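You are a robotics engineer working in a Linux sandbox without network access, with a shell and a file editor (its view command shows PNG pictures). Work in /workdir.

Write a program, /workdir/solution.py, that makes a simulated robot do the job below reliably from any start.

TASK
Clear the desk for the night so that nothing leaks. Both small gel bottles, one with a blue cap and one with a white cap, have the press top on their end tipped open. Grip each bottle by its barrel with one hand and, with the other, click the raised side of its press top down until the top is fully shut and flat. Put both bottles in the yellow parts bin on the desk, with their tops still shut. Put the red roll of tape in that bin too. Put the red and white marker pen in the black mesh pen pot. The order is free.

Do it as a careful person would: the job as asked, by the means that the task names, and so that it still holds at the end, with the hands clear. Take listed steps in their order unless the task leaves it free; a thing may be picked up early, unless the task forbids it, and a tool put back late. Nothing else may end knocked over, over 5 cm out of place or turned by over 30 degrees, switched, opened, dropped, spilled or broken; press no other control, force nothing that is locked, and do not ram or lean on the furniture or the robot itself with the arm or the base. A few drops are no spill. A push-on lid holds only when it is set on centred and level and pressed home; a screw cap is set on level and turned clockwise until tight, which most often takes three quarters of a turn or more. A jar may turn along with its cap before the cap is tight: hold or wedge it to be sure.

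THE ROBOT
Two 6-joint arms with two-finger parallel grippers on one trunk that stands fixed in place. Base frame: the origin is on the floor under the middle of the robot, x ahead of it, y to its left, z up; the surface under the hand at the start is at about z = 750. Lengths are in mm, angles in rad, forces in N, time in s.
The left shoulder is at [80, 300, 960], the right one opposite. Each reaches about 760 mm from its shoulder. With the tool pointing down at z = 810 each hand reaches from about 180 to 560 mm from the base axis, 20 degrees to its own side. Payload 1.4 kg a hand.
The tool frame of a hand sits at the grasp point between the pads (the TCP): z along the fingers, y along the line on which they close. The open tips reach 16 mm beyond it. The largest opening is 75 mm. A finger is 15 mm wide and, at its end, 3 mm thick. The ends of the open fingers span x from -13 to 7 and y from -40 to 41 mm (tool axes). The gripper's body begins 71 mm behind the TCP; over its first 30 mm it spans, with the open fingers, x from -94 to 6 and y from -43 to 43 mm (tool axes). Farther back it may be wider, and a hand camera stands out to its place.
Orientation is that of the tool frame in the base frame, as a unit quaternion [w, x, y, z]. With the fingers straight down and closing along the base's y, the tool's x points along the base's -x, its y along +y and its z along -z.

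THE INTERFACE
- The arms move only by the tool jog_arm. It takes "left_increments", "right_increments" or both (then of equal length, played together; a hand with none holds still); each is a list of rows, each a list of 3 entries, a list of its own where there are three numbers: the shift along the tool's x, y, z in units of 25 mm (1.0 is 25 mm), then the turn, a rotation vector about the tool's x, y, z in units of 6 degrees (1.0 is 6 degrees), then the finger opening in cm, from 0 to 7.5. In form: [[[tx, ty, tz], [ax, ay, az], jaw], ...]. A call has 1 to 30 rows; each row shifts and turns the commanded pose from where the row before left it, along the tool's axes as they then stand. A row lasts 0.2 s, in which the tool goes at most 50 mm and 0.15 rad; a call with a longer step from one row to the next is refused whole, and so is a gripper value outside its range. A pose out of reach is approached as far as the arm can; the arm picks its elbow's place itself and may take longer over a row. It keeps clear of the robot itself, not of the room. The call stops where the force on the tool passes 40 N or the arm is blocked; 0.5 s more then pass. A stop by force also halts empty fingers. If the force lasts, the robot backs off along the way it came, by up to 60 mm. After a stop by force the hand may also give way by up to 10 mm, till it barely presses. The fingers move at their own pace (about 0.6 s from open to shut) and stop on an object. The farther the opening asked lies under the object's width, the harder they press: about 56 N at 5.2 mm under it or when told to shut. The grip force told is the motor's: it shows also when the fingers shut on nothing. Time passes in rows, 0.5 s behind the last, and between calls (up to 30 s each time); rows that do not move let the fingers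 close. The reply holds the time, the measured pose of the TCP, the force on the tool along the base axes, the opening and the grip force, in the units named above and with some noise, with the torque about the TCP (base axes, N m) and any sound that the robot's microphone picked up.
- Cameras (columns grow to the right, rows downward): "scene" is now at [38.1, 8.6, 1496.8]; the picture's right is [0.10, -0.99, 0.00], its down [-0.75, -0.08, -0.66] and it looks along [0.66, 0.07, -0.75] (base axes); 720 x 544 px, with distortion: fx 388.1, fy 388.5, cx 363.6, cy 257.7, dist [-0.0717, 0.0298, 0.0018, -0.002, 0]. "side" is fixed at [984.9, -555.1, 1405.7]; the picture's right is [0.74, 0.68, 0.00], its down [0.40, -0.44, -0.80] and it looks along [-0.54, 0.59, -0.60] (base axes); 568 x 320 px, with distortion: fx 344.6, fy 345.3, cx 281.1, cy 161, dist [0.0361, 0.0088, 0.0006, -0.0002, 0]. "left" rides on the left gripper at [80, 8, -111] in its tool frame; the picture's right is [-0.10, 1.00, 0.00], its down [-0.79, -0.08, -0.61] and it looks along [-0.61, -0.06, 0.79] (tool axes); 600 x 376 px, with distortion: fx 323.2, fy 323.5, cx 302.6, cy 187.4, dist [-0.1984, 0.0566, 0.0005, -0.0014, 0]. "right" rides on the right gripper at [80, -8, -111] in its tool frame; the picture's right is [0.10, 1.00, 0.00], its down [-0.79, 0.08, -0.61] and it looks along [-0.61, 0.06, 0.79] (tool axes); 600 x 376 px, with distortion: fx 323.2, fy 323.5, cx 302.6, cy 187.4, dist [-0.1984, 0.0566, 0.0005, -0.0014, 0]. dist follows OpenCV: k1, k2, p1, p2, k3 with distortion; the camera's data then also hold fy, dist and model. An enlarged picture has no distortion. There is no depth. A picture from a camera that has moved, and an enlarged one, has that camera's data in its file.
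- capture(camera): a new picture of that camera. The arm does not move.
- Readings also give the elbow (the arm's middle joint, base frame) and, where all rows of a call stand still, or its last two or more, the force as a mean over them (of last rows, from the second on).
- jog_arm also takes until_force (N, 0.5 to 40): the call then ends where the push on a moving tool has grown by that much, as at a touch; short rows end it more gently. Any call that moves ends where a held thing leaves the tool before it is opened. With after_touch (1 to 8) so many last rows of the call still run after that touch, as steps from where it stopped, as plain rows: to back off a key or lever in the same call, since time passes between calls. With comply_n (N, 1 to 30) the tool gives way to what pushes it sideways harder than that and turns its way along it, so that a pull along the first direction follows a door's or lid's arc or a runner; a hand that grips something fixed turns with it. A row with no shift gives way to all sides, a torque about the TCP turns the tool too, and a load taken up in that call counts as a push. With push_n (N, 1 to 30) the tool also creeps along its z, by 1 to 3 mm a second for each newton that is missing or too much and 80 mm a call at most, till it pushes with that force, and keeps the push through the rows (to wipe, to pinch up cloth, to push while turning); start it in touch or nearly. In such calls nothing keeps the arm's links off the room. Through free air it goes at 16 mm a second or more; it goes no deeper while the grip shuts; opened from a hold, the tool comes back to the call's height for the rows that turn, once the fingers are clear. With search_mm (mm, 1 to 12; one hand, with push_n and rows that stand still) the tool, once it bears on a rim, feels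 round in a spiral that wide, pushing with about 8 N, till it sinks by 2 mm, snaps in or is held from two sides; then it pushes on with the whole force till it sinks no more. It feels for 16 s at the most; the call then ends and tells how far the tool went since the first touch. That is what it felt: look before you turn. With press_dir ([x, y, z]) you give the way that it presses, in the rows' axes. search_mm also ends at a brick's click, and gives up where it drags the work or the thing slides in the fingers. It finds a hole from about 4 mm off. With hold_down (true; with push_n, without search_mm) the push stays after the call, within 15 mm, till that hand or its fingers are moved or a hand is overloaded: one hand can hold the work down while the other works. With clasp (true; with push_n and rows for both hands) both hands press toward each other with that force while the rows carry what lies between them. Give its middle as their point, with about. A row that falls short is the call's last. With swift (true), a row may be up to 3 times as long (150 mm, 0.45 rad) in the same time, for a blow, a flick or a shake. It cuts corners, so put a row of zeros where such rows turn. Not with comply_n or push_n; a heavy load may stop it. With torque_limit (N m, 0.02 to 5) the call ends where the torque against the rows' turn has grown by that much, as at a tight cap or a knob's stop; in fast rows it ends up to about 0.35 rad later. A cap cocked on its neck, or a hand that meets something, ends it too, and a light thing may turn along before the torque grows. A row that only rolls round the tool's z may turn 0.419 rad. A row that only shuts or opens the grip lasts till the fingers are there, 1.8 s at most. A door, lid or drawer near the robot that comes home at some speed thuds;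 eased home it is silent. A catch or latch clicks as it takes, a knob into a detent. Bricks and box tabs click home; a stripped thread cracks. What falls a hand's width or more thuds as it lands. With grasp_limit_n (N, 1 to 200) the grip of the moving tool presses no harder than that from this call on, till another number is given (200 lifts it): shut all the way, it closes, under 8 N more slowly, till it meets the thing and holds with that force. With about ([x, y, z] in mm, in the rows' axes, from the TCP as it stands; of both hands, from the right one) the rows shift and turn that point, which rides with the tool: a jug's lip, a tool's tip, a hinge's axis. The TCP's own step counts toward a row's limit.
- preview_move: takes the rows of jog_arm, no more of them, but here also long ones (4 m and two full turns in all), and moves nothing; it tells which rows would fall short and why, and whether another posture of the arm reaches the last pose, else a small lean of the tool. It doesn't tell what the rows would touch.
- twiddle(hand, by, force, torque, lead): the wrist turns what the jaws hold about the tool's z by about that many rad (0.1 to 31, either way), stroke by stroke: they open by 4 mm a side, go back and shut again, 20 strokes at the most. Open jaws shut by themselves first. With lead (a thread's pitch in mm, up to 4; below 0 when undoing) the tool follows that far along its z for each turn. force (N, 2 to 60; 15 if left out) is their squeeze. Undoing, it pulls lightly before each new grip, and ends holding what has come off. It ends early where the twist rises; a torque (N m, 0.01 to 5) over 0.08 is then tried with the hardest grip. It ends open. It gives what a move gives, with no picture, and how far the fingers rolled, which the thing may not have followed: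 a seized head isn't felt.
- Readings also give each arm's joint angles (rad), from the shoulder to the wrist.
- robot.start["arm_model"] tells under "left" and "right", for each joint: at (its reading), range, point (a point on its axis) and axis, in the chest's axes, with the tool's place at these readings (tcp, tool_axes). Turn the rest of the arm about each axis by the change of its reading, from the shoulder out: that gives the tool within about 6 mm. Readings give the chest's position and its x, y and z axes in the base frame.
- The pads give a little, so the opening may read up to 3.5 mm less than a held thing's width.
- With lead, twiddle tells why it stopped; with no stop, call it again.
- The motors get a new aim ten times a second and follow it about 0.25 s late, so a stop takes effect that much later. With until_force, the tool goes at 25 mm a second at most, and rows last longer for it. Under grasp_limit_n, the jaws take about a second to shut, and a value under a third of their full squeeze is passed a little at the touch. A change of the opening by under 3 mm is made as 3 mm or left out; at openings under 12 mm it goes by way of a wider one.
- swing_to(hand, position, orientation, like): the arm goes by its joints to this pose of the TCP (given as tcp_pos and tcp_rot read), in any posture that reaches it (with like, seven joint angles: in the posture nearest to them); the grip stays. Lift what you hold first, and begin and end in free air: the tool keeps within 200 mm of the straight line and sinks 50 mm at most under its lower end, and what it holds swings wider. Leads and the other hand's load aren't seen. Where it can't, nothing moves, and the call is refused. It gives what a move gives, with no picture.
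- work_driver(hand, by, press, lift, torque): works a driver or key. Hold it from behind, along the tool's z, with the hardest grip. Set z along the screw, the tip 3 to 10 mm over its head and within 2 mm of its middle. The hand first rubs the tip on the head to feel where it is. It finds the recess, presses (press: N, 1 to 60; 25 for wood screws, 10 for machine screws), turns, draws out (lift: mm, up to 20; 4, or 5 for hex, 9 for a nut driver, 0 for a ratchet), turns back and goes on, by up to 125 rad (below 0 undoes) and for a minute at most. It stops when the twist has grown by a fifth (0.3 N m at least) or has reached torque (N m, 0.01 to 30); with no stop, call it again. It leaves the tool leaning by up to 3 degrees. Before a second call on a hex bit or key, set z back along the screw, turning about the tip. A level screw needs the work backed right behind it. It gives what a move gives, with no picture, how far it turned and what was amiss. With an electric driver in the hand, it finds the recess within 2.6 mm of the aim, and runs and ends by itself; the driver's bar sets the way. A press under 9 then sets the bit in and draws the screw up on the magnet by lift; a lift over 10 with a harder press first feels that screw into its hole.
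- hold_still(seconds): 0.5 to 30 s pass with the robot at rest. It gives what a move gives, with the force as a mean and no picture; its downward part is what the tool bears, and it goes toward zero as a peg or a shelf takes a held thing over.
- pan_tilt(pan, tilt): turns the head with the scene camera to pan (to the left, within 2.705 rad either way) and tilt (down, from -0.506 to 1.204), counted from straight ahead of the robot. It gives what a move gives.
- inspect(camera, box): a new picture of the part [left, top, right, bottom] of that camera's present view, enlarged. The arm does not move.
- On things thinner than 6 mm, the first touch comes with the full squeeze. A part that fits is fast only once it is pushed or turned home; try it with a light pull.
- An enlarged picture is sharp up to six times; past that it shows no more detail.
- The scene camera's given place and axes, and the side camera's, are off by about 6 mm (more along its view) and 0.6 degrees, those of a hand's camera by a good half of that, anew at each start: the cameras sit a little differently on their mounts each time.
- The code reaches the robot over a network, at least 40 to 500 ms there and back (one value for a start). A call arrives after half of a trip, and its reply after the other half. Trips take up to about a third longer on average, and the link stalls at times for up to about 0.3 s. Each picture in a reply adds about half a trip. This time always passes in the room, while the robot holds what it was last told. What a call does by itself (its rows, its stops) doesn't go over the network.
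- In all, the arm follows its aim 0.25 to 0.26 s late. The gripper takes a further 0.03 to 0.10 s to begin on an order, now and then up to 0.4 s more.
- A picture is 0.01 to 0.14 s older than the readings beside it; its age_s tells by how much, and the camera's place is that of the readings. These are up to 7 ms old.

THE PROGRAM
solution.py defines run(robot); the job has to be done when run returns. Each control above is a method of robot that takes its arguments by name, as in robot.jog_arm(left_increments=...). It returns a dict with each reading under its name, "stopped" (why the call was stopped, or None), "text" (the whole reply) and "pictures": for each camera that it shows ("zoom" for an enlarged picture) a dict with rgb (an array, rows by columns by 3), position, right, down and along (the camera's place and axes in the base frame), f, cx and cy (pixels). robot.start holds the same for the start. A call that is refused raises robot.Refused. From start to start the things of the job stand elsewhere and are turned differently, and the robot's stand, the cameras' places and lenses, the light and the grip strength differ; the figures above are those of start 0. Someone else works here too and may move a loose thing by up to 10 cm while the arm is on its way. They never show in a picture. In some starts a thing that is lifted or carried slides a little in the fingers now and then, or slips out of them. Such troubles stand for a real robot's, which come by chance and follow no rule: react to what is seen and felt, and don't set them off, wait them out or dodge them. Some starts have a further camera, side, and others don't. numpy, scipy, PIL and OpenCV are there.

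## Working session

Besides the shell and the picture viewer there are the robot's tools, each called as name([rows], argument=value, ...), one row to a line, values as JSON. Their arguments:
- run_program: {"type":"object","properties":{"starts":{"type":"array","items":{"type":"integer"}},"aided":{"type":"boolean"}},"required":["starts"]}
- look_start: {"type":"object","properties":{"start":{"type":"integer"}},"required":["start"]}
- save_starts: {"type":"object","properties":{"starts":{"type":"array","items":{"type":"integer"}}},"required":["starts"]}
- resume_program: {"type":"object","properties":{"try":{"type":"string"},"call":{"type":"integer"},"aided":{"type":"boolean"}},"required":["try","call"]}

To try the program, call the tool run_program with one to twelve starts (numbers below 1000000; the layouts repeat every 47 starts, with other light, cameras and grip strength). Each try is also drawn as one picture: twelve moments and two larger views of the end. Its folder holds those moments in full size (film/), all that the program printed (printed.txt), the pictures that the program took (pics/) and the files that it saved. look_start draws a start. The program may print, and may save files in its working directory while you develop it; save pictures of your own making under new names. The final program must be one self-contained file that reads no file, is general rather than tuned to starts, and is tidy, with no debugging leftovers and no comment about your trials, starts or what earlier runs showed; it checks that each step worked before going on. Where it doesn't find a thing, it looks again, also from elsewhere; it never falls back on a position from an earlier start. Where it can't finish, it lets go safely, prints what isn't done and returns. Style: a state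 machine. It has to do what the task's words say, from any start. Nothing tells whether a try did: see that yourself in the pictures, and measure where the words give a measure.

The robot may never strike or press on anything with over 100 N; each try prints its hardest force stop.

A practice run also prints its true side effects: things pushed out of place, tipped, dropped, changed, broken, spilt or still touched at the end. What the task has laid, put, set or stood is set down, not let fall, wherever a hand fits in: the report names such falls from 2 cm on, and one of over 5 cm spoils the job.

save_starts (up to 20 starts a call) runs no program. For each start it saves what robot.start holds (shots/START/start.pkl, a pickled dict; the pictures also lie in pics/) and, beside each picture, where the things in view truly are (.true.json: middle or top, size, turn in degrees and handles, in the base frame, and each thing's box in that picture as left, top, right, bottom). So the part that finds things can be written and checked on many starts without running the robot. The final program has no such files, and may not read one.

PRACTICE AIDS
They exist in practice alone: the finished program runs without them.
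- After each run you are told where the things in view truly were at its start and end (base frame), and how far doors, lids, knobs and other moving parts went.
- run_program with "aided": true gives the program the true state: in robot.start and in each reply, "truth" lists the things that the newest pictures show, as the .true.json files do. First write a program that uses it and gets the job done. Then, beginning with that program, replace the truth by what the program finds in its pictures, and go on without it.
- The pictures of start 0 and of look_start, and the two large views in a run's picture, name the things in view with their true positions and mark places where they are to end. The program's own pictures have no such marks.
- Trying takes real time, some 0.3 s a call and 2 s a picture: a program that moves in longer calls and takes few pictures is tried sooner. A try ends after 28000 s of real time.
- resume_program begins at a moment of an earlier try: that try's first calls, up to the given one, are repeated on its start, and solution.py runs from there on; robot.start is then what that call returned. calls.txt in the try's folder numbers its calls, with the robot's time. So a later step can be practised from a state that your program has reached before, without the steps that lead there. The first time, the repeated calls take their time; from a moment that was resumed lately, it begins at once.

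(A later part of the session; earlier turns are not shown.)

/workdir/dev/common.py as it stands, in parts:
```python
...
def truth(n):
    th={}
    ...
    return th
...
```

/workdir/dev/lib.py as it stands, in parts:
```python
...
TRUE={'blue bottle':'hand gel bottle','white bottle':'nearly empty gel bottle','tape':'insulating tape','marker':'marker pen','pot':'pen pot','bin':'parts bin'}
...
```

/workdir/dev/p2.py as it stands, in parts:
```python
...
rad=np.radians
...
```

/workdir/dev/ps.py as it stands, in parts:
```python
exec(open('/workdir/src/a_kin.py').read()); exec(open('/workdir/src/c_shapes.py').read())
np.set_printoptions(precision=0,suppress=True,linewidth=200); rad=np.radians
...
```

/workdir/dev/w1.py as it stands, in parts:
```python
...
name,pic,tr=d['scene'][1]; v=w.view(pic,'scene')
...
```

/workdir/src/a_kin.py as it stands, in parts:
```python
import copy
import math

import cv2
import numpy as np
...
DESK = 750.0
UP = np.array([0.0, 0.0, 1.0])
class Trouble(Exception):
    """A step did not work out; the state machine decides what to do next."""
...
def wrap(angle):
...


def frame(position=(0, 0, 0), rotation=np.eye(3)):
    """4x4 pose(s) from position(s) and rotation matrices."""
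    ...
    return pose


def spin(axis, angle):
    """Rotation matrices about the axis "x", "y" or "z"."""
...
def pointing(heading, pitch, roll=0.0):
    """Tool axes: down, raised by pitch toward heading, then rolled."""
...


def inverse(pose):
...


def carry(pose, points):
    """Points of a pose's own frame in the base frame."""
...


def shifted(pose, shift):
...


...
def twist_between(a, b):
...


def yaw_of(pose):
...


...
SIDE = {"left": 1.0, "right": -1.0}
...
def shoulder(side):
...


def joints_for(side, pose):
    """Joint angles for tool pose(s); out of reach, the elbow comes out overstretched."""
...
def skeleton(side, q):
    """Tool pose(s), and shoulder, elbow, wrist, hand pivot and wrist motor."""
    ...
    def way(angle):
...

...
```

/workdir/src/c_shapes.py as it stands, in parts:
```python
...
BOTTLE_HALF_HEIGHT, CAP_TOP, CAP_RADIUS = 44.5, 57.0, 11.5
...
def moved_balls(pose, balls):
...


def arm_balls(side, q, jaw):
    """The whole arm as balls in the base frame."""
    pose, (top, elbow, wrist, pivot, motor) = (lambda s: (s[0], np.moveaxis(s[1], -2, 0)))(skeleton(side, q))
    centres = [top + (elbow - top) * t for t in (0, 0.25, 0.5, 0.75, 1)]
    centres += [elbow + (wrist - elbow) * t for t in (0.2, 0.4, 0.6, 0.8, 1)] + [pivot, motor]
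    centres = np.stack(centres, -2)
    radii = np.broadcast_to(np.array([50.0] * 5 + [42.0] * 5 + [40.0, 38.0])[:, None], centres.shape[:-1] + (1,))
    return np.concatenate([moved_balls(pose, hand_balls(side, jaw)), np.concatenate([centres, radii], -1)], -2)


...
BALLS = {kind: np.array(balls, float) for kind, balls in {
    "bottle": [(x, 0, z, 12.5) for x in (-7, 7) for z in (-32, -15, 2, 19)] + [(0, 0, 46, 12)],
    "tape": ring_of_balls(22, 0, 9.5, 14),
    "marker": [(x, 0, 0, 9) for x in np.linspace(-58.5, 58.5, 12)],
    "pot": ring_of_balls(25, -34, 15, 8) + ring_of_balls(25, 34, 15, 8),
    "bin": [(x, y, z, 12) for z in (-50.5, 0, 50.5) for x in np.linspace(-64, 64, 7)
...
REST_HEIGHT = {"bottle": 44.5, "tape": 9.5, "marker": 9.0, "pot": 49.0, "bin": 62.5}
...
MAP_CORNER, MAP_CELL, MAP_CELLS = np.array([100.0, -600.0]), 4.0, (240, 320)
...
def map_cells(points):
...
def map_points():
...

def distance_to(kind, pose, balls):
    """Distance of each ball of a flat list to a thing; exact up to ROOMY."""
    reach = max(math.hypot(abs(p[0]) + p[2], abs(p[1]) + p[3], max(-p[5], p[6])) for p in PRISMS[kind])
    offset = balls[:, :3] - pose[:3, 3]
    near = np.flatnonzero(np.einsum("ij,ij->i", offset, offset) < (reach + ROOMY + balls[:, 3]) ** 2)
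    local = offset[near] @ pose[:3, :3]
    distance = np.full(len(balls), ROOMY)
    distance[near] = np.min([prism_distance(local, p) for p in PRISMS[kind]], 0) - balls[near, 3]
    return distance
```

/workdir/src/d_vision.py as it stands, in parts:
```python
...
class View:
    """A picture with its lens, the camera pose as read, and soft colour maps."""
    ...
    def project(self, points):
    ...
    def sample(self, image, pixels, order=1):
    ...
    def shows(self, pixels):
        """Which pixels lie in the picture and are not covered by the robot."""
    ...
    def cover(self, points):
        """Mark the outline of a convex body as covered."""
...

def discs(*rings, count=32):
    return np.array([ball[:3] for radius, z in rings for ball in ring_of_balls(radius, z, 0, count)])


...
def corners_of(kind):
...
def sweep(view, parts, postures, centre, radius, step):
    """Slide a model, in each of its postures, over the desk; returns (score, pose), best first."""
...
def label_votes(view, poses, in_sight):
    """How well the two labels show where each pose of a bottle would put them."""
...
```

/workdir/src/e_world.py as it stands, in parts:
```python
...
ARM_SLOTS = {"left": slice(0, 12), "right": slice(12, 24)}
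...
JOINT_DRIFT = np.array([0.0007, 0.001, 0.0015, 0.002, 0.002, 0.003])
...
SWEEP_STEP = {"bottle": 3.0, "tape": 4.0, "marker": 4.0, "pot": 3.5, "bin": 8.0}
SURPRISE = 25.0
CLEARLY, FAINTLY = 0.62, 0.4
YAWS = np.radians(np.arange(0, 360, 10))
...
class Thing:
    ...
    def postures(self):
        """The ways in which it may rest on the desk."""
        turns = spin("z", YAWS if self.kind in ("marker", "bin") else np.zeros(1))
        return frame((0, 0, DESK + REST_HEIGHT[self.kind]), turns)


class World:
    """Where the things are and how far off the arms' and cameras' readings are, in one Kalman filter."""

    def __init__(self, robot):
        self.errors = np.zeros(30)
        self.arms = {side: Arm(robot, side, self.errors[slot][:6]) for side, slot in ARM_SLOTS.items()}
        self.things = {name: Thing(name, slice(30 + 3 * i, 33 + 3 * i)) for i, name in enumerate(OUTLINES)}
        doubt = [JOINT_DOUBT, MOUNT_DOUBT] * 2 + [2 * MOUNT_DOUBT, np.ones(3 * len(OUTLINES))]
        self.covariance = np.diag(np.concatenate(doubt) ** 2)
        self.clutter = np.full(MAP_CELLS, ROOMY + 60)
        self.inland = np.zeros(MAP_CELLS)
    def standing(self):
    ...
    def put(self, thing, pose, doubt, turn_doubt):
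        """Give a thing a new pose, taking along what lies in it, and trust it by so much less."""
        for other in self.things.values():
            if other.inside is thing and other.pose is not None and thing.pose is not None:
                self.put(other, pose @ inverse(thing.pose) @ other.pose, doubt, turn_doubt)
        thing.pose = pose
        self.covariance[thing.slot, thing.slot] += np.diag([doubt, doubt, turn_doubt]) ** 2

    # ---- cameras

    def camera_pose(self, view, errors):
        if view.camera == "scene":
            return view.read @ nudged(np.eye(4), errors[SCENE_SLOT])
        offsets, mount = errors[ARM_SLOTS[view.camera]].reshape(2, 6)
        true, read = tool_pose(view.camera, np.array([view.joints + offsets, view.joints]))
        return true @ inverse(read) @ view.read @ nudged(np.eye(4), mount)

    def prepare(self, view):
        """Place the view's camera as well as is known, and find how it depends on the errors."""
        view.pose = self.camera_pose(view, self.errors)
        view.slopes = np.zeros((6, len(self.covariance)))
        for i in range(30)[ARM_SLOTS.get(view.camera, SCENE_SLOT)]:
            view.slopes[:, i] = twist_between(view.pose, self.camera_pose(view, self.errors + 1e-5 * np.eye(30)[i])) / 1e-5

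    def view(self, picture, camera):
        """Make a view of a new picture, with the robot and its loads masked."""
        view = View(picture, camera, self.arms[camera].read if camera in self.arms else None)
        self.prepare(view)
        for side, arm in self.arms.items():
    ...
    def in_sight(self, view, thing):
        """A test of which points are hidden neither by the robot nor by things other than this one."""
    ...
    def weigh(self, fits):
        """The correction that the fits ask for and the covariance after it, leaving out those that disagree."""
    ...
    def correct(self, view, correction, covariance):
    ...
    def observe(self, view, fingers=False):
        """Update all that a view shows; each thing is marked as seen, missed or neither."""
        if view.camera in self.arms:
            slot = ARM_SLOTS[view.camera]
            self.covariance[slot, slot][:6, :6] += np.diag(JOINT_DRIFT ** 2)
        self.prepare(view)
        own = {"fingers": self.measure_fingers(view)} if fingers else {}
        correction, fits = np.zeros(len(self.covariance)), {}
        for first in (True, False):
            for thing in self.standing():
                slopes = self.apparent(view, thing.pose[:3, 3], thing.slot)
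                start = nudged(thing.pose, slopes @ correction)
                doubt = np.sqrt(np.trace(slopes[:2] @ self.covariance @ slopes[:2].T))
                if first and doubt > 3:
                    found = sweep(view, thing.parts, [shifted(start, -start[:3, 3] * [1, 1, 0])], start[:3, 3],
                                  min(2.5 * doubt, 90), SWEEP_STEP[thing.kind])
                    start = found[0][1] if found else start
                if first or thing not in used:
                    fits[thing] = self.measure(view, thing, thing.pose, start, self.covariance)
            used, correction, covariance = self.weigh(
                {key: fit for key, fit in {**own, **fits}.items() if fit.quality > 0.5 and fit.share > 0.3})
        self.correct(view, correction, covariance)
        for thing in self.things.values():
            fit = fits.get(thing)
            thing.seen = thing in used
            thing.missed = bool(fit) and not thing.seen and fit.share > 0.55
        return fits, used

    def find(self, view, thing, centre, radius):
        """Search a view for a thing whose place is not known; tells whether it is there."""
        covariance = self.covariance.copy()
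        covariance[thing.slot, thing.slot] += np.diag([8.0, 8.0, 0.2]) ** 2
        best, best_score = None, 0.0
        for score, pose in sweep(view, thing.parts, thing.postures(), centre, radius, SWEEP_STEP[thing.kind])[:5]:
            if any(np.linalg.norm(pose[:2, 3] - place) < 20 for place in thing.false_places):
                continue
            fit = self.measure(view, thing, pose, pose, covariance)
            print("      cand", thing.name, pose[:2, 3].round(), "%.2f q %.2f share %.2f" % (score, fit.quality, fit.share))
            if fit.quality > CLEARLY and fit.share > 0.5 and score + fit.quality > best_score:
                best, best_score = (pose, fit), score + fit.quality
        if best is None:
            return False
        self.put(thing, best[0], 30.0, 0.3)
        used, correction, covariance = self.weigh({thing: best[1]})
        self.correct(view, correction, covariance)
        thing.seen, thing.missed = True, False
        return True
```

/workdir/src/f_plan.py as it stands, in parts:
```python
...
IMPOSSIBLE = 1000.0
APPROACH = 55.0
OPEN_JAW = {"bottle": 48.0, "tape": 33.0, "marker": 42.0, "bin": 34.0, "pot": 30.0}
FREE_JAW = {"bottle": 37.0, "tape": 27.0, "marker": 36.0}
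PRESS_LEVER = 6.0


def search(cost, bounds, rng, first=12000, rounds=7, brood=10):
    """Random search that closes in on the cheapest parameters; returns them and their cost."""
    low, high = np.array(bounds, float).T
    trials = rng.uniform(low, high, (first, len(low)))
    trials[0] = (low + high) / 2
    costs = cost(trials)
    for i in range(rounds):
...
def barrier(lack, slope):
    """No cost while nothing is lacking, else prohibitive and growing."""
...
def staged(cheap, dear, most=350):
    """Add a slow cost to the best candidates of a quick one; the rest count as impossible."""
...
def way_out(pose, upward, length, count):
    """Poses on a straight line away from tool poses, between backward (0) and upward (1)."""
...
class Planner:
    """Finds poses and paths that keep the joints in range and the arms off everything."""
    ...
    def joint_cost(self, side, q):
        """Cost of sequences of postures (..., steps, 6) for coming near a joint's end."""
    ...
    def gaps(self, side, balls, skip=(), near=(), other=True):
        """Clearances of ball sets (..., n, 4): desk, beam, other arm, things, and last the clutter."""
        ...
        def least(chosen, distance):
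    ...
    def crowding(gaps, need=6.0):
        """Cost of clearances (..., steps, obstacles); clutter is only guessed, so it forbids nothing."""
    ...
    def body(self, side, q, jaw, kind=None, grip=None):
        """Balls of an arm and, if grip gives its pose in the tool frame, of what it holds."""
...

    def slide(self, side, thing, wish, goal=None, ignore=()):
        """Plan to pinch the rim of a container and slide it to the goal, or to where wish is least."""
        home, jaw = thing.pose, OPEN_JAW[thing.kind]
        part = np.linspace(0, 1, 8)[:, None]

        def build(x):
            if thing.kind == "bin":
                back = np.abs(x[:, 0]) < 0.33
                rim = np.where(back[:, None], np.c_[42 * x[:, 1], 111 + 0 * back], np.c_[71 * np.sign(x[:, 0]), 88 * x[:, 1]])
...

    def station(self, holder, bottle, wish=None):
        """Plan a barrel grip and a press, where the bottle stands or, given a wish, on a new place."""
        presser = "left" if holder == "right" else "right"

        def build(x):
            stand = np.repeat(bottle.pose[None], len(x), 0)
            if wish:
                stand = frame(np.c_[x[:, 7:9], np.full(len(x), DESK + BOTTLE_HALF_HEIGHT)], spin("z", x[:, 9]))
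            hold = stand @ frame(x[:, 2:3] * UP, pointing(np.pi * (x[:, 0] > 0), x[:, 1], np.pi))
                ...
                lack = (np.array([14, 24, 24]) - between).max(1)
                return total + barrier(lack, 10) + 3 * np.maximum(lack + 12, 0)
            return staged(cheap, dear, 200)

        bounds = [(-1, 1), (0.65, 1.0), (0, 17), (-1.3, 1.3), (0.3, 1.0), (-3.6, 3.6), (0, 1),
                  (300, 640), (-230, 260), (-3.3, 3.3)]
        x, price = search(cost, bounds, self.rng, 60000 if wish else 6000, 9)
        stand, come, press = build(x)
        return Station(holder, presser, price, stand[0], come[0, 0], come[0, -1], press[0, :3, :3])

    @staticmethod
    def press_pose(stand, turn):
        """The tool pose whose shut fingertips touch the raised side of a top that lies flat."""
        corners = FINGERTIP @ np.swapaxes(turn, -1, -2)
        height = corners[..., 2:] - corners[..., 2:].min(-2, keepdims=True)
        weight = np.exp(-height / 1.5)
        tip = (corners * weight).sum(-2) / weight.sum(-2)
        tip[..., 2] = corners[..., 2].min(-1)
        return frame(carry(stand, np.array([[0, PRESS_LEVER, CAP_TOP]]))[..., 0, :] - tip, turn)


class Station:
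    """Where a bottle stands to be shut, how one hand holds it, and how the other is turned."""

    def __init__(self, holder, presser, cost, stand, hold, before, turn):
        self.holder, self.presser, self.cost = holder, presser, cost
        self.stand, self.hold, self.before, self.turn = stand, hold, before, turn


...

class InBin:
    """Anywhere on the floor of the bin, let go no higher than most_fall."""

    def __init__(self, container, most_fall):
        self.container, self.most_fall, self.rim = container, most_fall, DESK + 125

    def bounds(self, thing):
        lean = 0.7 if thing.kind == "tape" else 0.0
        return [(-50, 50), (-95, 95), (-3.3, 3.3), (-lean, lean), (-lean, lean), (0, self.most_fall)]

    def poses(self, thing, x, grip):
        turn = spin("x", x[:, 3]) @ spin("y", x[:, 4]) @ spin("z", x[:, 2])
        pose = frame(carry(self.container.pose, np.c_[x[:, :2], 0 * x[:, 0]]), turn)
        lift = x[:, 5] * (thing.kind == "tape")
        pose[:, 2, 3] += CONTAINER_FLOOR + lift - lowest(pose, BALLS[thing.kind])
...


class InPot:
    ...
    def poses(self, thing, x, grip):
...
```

```bash
cd /workdir; export OMP_NUM_THREADS=1
python3 - <<'EOF'
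s=open('/workdir/src/e_world.py').read()
s=s.replace('''        return frame((0, 0, DESK + REST_HEIGHT[self.kind]), turns)
''','''        return frame((0, 0, DESK + REST_HEIGHT[self.kind]), turns)

    def vote(self, votes):
        """Add evidence on how a bottle is turned, and turn its pose to where most of it points."""
        self.votes = self.votes + votes
        best = self.votes.argmax()
        self.votes = np.roll(self.votes, -best)
        self.pose = self.pose @ frame(rotation=spin("z", YAWS[best]))

    def certainty(self, apart=1.0):
        """By how much a bottle's turn leads all turns that differ from it by over that angle."""
        return self.votes[0] - self.votes[np.abs(wrap(YAWS)) > apart].max()
''')
s=s.replace('''        self.covariance[thing.slot, thing.slot] += np.diag([doubt, doubt, turn_doubt]) ** 2
''','''        self.covariance[thing.slot, thing.slot] += np.diag([doubt, doubt, turn_doubt]) ** 2

    def doubt_arm(self, side, doubt):
        slot = ARM_SLOTS[side]
        self.covariance[slot, slot][:6, :6] += np.diag(doubt ** 2)

    # ---- the desk

    def map_desk(self, view):
        """The desk surely spans the ground between the things; what else is not wood is clutter."""
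        feet = np.vstack([moved_balls(thing.pose, BALLS[thing.kind]) for thing in self.standing()])
        spanned = np.zeros(MAP_CELLS, np.uint8)
        cv2.fillConvexPoly(spanned, cv2.convexHull(np.stack(map_cells(feet)[::-1], 1).astype(np.int32)), 1)
        self.inland = map_distance(spanned) - map_distance(1 - spanned)
        rest = view.without([carry(thing.pose, 1.15 * corners_of(thing.kind)) for thing in self.standing()])
        pixels = view.project(map_points())
        odd = (rest.shows(pixels) & (view.sample(view.colours["wood"], pixels) < 0.3)).astype(np.uint8)
        self.clutter = map_distance(1 - cv2.morphologyEx(odd, cv2.MORPH_OPEN, np.ones((3, 3))))

    def off_desk(self, kind, poses):
        return barrier(EDGE_ROOM[kind] - self.inland[map_cells(poses[..., :3, 3])], 5)
''')
s=s.replace('''SURPRISE = 25.0''','''EDGE_ROOM = {"bottle": 12.0, "tape": 20.0, "marker": 35.0, "pot": 25.0, "bin": 40.0}
SURPRISE = 25.0''')
s=s.replace('''            slot = ARM_SLOTS[view.camera]
            self.covariance[slot, slot][:6, :6] += np.diag(JOINT_DRIFT ** 2)
''','''            self.doubt_arm(view.camera, JOINT_DRIFT)
''')
s=s.replace('''            thing.missed = bool(fit) and not thing.seen and fit.share > 0.55
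''','''            thing.missed = bool(fit) and not thing.seen and fit.share > 0.55
            if thing.seen and thing.kind == "bottle":
                self.read_labels(view, thing)
''')
s=s.replace('''    def find(self''','''    def read_labels(self, view, bottle):
        bottle.vote(label_votes(view, bottle.pose @ frame(rotation=spin("z", YAWS)), self.in_sight(view, bottle)))

    def find(self''')
s=s.replace('''        best, best_score = None, 0.0
        for score, pose in sweep(view,''','''        best, best_score = None, 0.0
        view = view.without([carry(other.pose, points) for other in self.standing()
                             if other is not thing and other.kind not in ("bin", "pot") for points, _ in other.parts])
        for score, pose in sweep(view,''')
s=s.replace('''            print("      cand", thing.name, pose[:2, 3].round(), "%.2f q %.2f share %.2f" % (score, fit.quality, fit.share))
''','')
s=s.replace('''        self.put(thing, best[0], 30.0, 0.3)
        used, correction, covariance = self.weigh({thing: best[1]})
        self.correct(view, correction, covariance)
''','''        self.put(thing, best[0], 30.0, 0.3)
        self.correct(view, *self.weigh({thing: best[1]})[1:])
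        thing.votes = np.zeros(len(YAWS))
''')
s=s.replace("if fit.quality > 0.5 and fit.share > 0.3})","if fit.quality > 0.5 and fit.share > 0.25})")
s=s.replace("CLEARLY, FAINTLY = 0.62, 0.4","CLEARLY = 0.6")
open('/workdir/src/e_world.py','w').write(s)

s=open('/workdir/src/d_vision.py').read()
s=s.replace('''

def discs(''','''
    def without(self, bodies):
        """A copy of the view in which these convex bodies are covered too."""
        view = copy.copy(self)
        view.open = self.open.copy()
        for points in bodies:
            view.cover(points)
        return view


def discs(''')
open('/workdir/src/d_vision.py','w').write(s)

s=open('/workdir/src/c_shapes.py').read()
s=s.replace('''def distance_to(''','''def map_distance(cells):
    """For each marked cell of a map, the distance to the nearest unmarked one."""
    return np.minimum(cv2.distanceTransform(cells, cv2.DIST_L2, 5), 1000) * MAP_CELL


def distance_to(''')
s=s.replace('''    pose, (top, elbow, wrist, pivot, motor) = (lambda s: (s[0], np.moveaxis(s[1], -2, 0)))(skeleton(side, q))
''','''    pose, joints = skeleton(side, q)
    top, elbow, wrist, pivot, motor = np.moveaxis(joints, -2, 0)
''')
open('/workdir/src/c_shapes.py','w').write(s)

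s=open('/workdir/src/f_plan.py').read()
old=s[s.index("    def slide(self"):s.index("    def station(self")]
new='''    def slide(self, side, thing, wish, ignore=()):
        """Plan to pinch the rim of a container and slide it to where wish(poses) is least.

        A wall that is pinched askew swings into line with the fingers as they close.
        """
        jaw, part = OPEN_JAW[thing.kind], np.linspace(0, 1, 7)[:, None]

        def build(x):
            if thing.kind == "bin":
                back = np.abs(x[:, 0]) < 0.33
                rim = np.where(back[:, None], np.c_[42 * x[:, 1], 111 + 0 * back], np.c_[71 * np.sign(x[:, 0]), 88 * x[:, 1]])
                heading = np.where(back, 0, np.pi / 2) + np.pi * (x[:, 2] > 0)
                askew = np.sign(x[:, 11]) * np.maximum(np.abs(x[:, 11]) - 0.4, 0) * ~back
                cost = 12.0 * back + 150 * np.abs(askew)
            else:
                rim = 39 * np.c_[np.cos(3.3 * x[:, 0]), np.sin(3.3 * x[:, 0])]
                heading, askew, cost = 3.3 * x[:, 0] + np.pi / 2 + np.pi * (x[:, 2] > 0), 0 * x[:, 0], 0.0
            height = REST_HEIGHT[thing.kind] - 20 + 16 * np.cos(x[:, 3]) + 7 * np.sin(x[:, 3])
            pinch = frame(np.c_[rim, height], pointing(heading, x[:, 3]))
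            take = thing.pose @ frame(pinch[:, :3, 3], pointing(heading + askew, x[:, 3]))
            lined_up = take @ inverse(pinch)
            start = np.c_[lined_up[:, :2, 3], askew + yaw_of(thing.pose)]
            end = x[:, 5:8] + [*thing.pose[:2, 3], yaw_of(thing.pose)]
            steps = start[:, None] + (end - start)[:, None] * part + 4 * part * (1 - part) * x[:, None, 8:11]
            track = frame(steps * [1, 1, 0] + thing.pose[2, 3] * UP, spin("z", steps[..., 2]))
            cost = cost + np.linalg.norm(np.diff(steps * [1, 1, 90], axis=1), axis=-1).sum(1) / 8
            return way_out(take, x[:, 4], lambda way: 45, 3), track, pinch, cost

        def cost(x):
            come, track, pinch, cheap = build(x)
            hand = track @ pinch[:, None]
            leave = shifted(hand[:, -1:], (come[:, -1, :3, 3] - come[:, 0, :3, 3])[:, None])
            q = joints_for(side, np.concatenate([come, hand, leave], 1))
            cheap = cheap + self.joint_cost(side, q) + wish(track[:, -1])

            def dear(i):
                skip = [thing, *ignore]
                total = self.crowding(self.gaps(side, self.body(side, q[i, :3], jaw), ignore, [thing], False))
                total += self.crowding(self.gaps(side, self.body(side, q[i, 3:], jaw), skip, other=False))
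                swept = self.gaps(side, moved_balls(track[i], BALLS[thing.kind]), skip, other=False)
                total += self.crowding((swept + relief)[..., 1:])
                return total + self.world.off_desk(thing.kind, track[i]).max(1)
            return staged(cheap, dear, 200)

        at_rest = self.gaps(side, moved_balls(thing.pose, BALLS[thing.kind]), [thing, *ignore], other=False)
        relief = np.maximum(8 - at_rest, 0)
        bounds = [(-1, 1)] * 3 + [(0.2, 1.3), (0.4, 1), (-260, 260), (-260, 260), (-1.2, 1.2),
                                  (-70, 70), (-70, 70), (-0.4, 0.4), (-1.1, 1.1)]
        x, price = search(cost, bounds, self.rng, 40000, 12)
        come, track, pinch, _ = build(x)
        return Slide(side, thing, price, come[0, 0], come[0, -1], track[0] @ pinch[0], track[0])

    def viewpoint(self, side, target, wish):
        """Plan a posture high over the things from which the hand's camera sees a point."""
        mount = inverse(self.arms[side].mount)

        def build(x):
            axes = pointing(x[:, 0], np.pi / 2 - x[:, 1], x[:, 2])
            camera = frame(target - axes[:, :, 2] * x[:, 3:4], axes @ spin("x", -x[:, 4]))
            return camera, joints_for(side, camera @ mount)

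        def cost(x):
            camera, q = build(x)
            cheap = self.joint_cost(side, q[:, None]) + wish(camera, q) + x[:, 3] / 12

            def dear(i):
                balls = self.body(side, q[i, None], 75.0)
                low = (balls[:, 0, :, 2] - balls[:, 0, :, 3]).min(1)
                return self.crowding(self.gaps(side, balls), 25.0) + barrier(DESK + 150 - low, 5)
            return staged(cheap, dear, 200)

        x, price = search(cost, [(-3.3, 3.3), (0.5, 1.45), (-3.3, 3.3), (260, 460), (0.05, 0.3)], self.rng, 8000, 5)
        if price >= IMPOSSIBLE:
            raise Trouble(f"the {side} hand has no way to look there")
        return build(x)[1][0]

'''
s=s.replace(old,new)
s=s.replace('"bin": 34.0','"bin": 44.0')
old=s[s.index("class Station:"):s.index("class InBin:")]
s=s.replace(old,'')
s=s.replace('''PRESS_LEVER = 6.0
''','''PRESS_LEVER = 6.0

# A pick and place: the tool at and before the grip, at and above the release, and the thing at rest.
Move = namedtuple("Move", "side thing spot cost take before put above rest")
# A slide over the desk: the tool at and before the pinch, and the tool and the container on the way.
Slide = namedtuple("Slide", "side thing cost take before hand track")
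# A place to shut a bottle: its pose, the holding tool at and before the grip, the pressing tool's axes.
Station = namedtuple("Station", "side thing presser cost stand take before turn")
''')
s=s.replace("return Station(holder, presser, price,","return Station(holder, bottle, presser, price,")
s=s.replace("def press_pose(stand, turn):","def press_pose(stand, turn, lever=PRESS_LEVER):").replace("[[0, PRESS_LEVER, CAP_TOP]]","[[0, lever, CAP_TOP]]")
open('/workdir/src/f_plan.py','w').write(s)
s=open('/workdir/src/a_kin.py').read()
s=s.replace("import math\n","import math\nfrom collections import namedtuple\n")
open('/workdir/src/a_kin.py','w').write(s)
EOF
cat > dev/fake.py <<'EOF'
exec(open('/workdir/dev/lib.py').read())
from common import truth,start
class R: pass
PARKQ={s:joints_for(s,frame([380,400*SIDE[s],1060],pointing(rad(15)*SIDE[s],rad(35)))) for s in SIDE}
def true_pose(t,kind): return frame(t['centre'][:2]+[DESK+REST_HEIGHT[kind]],spin('z',rad(t['yaw'])))
def setup(n):
    r=R(); r.start=start(n); w=World(r); tr=truth(n)
    for k,t in w.things.items(): t.pose=true_pose(tr[TRUE[k]],t.kind); t.home=t.pose
    w.map_desk(w.view(r.start['pictures']['scene'],'scene'))
    for s,a in w.arms.items(): a.mount=inverse(a.pose)@View(r.start['pictures'][s],s).read; a.read=PARKQ[s]
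    return w,Planner(w,w.arms)
def reachable(side):
    def wish(pose):
        d=shoulder(side)[:2]-pose[:,:2,3]; D=np.linalg.norm(d,axis=1); psi=np.arccos(np.clip((-pose[:,:2,1]*d).sum(1)/D,-1,1))
        return 1.5*np.maximum(D-np.interp(psi,[.5,1.05,1.5],[660,620,585]),0)
    return wish
EOF
cat > dev/s1.py <<'EOF'
exec(open('/workdir/dev/fake.py').read())
def near_home(t):
    def wish(p):
        d=np.linalg.norm(p[:,:2,3]-t.home[:2,3],axis=1); a=np.abs(wrap(yaw_of(p)-yaw_of(t.home)))
        return 3*d+250*a+barrier(np.maximum(d-36,100*(a-.38)),10)
    return wish
for n in map(int,sys.argv[1:]):
    w,P=setup(n); b=w.things['bin']; t0=time.time()
    m=min((P.slide(s,b,reachable(s)) for s in SIDE),key=lambda m:m.cost); b.pose=m.track[-1]
    print(n,m.side,'%.0f'%m.cost,'askew %.0f'%np.degrees(wrap(yaw_of(m.track[0])-yaw_of(b.home))),twist_between(b.home,b.pose)[[0,1,5]]*[1,1,57],'wish %.0f'%reachable(m.side)(b.pose[None])[0],end=' | ')
    m=min((P.slide(s,b,near_home(b)) for s in SIDE),key=lambda m:m.cost); print(m.side,'%.0f'%m.cost,twist_between(b.home,m.track[-1])[[0,1,5]]*[1,1,57],'%.0fs'%(time.time()-t0))
EOF
python3 dev/s1.py 6 21 23 33 41 0 2 19 43 9 17 24
```

```text
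6 left 125 askew 22 [-102.2  -92.2   45. ] wish 3 | left 146 [-5.8  1.1 15.6] 9s
21 right 49 askew 0 [-217.3  -18.1  -17.9] wish 0 | right 49 [-1.4 -1.2 -0.3] 10s
23 left 86 askew -9 [-103.6  -61.6  -32.3] wish 17 | left 92 [ 0.3  0.7 -4.3] 8s
33 left 113 askew 21 [-121.8 -162.3   27.4] wish 1 | left 143 [-0.2 -0.8 19.3] 9s
41 left 279 askew 24 [-70.8 -31.4  15.3] wish 103 | left 130 [-2.3  1.1 18.7] 6s
0 right 11 askew 0 [-70.5 -26.1   0.1] wish 0 | right 14 [ 0.3  0.2 -0.1] 11s
2 left 44 askew 0 [-174.3   43.1   12.7] wish 0 | left 47 [-0.3  0.   0. ] 9s
19 left 274 askew 0 [-41.4 -37.8 -50.1] wish 182 | left 131 [ -0.   -0.5 -17. ] 8s
43 left 2750 askew 0 [-143.8  -67.8   26.1] wish 81 | left 243 [-10.7 -12.4  21. ] 6s
9 left 1309 askew 0 [-207.9 -140.2  -39.6] wish 0 | left 1134 [ 1.8 -1.1 -0.8] 5s
17 left 134 askew 0 [-107.3   -4.6   24.8] wish 69 | left 55 [ 0.7  0.2 -0.1] 6s
24 right 29 askew 0 [-99.4 -65.2  64.6] wish 0 | right 27 [-0.5  0.1 -0.3] 9s
```

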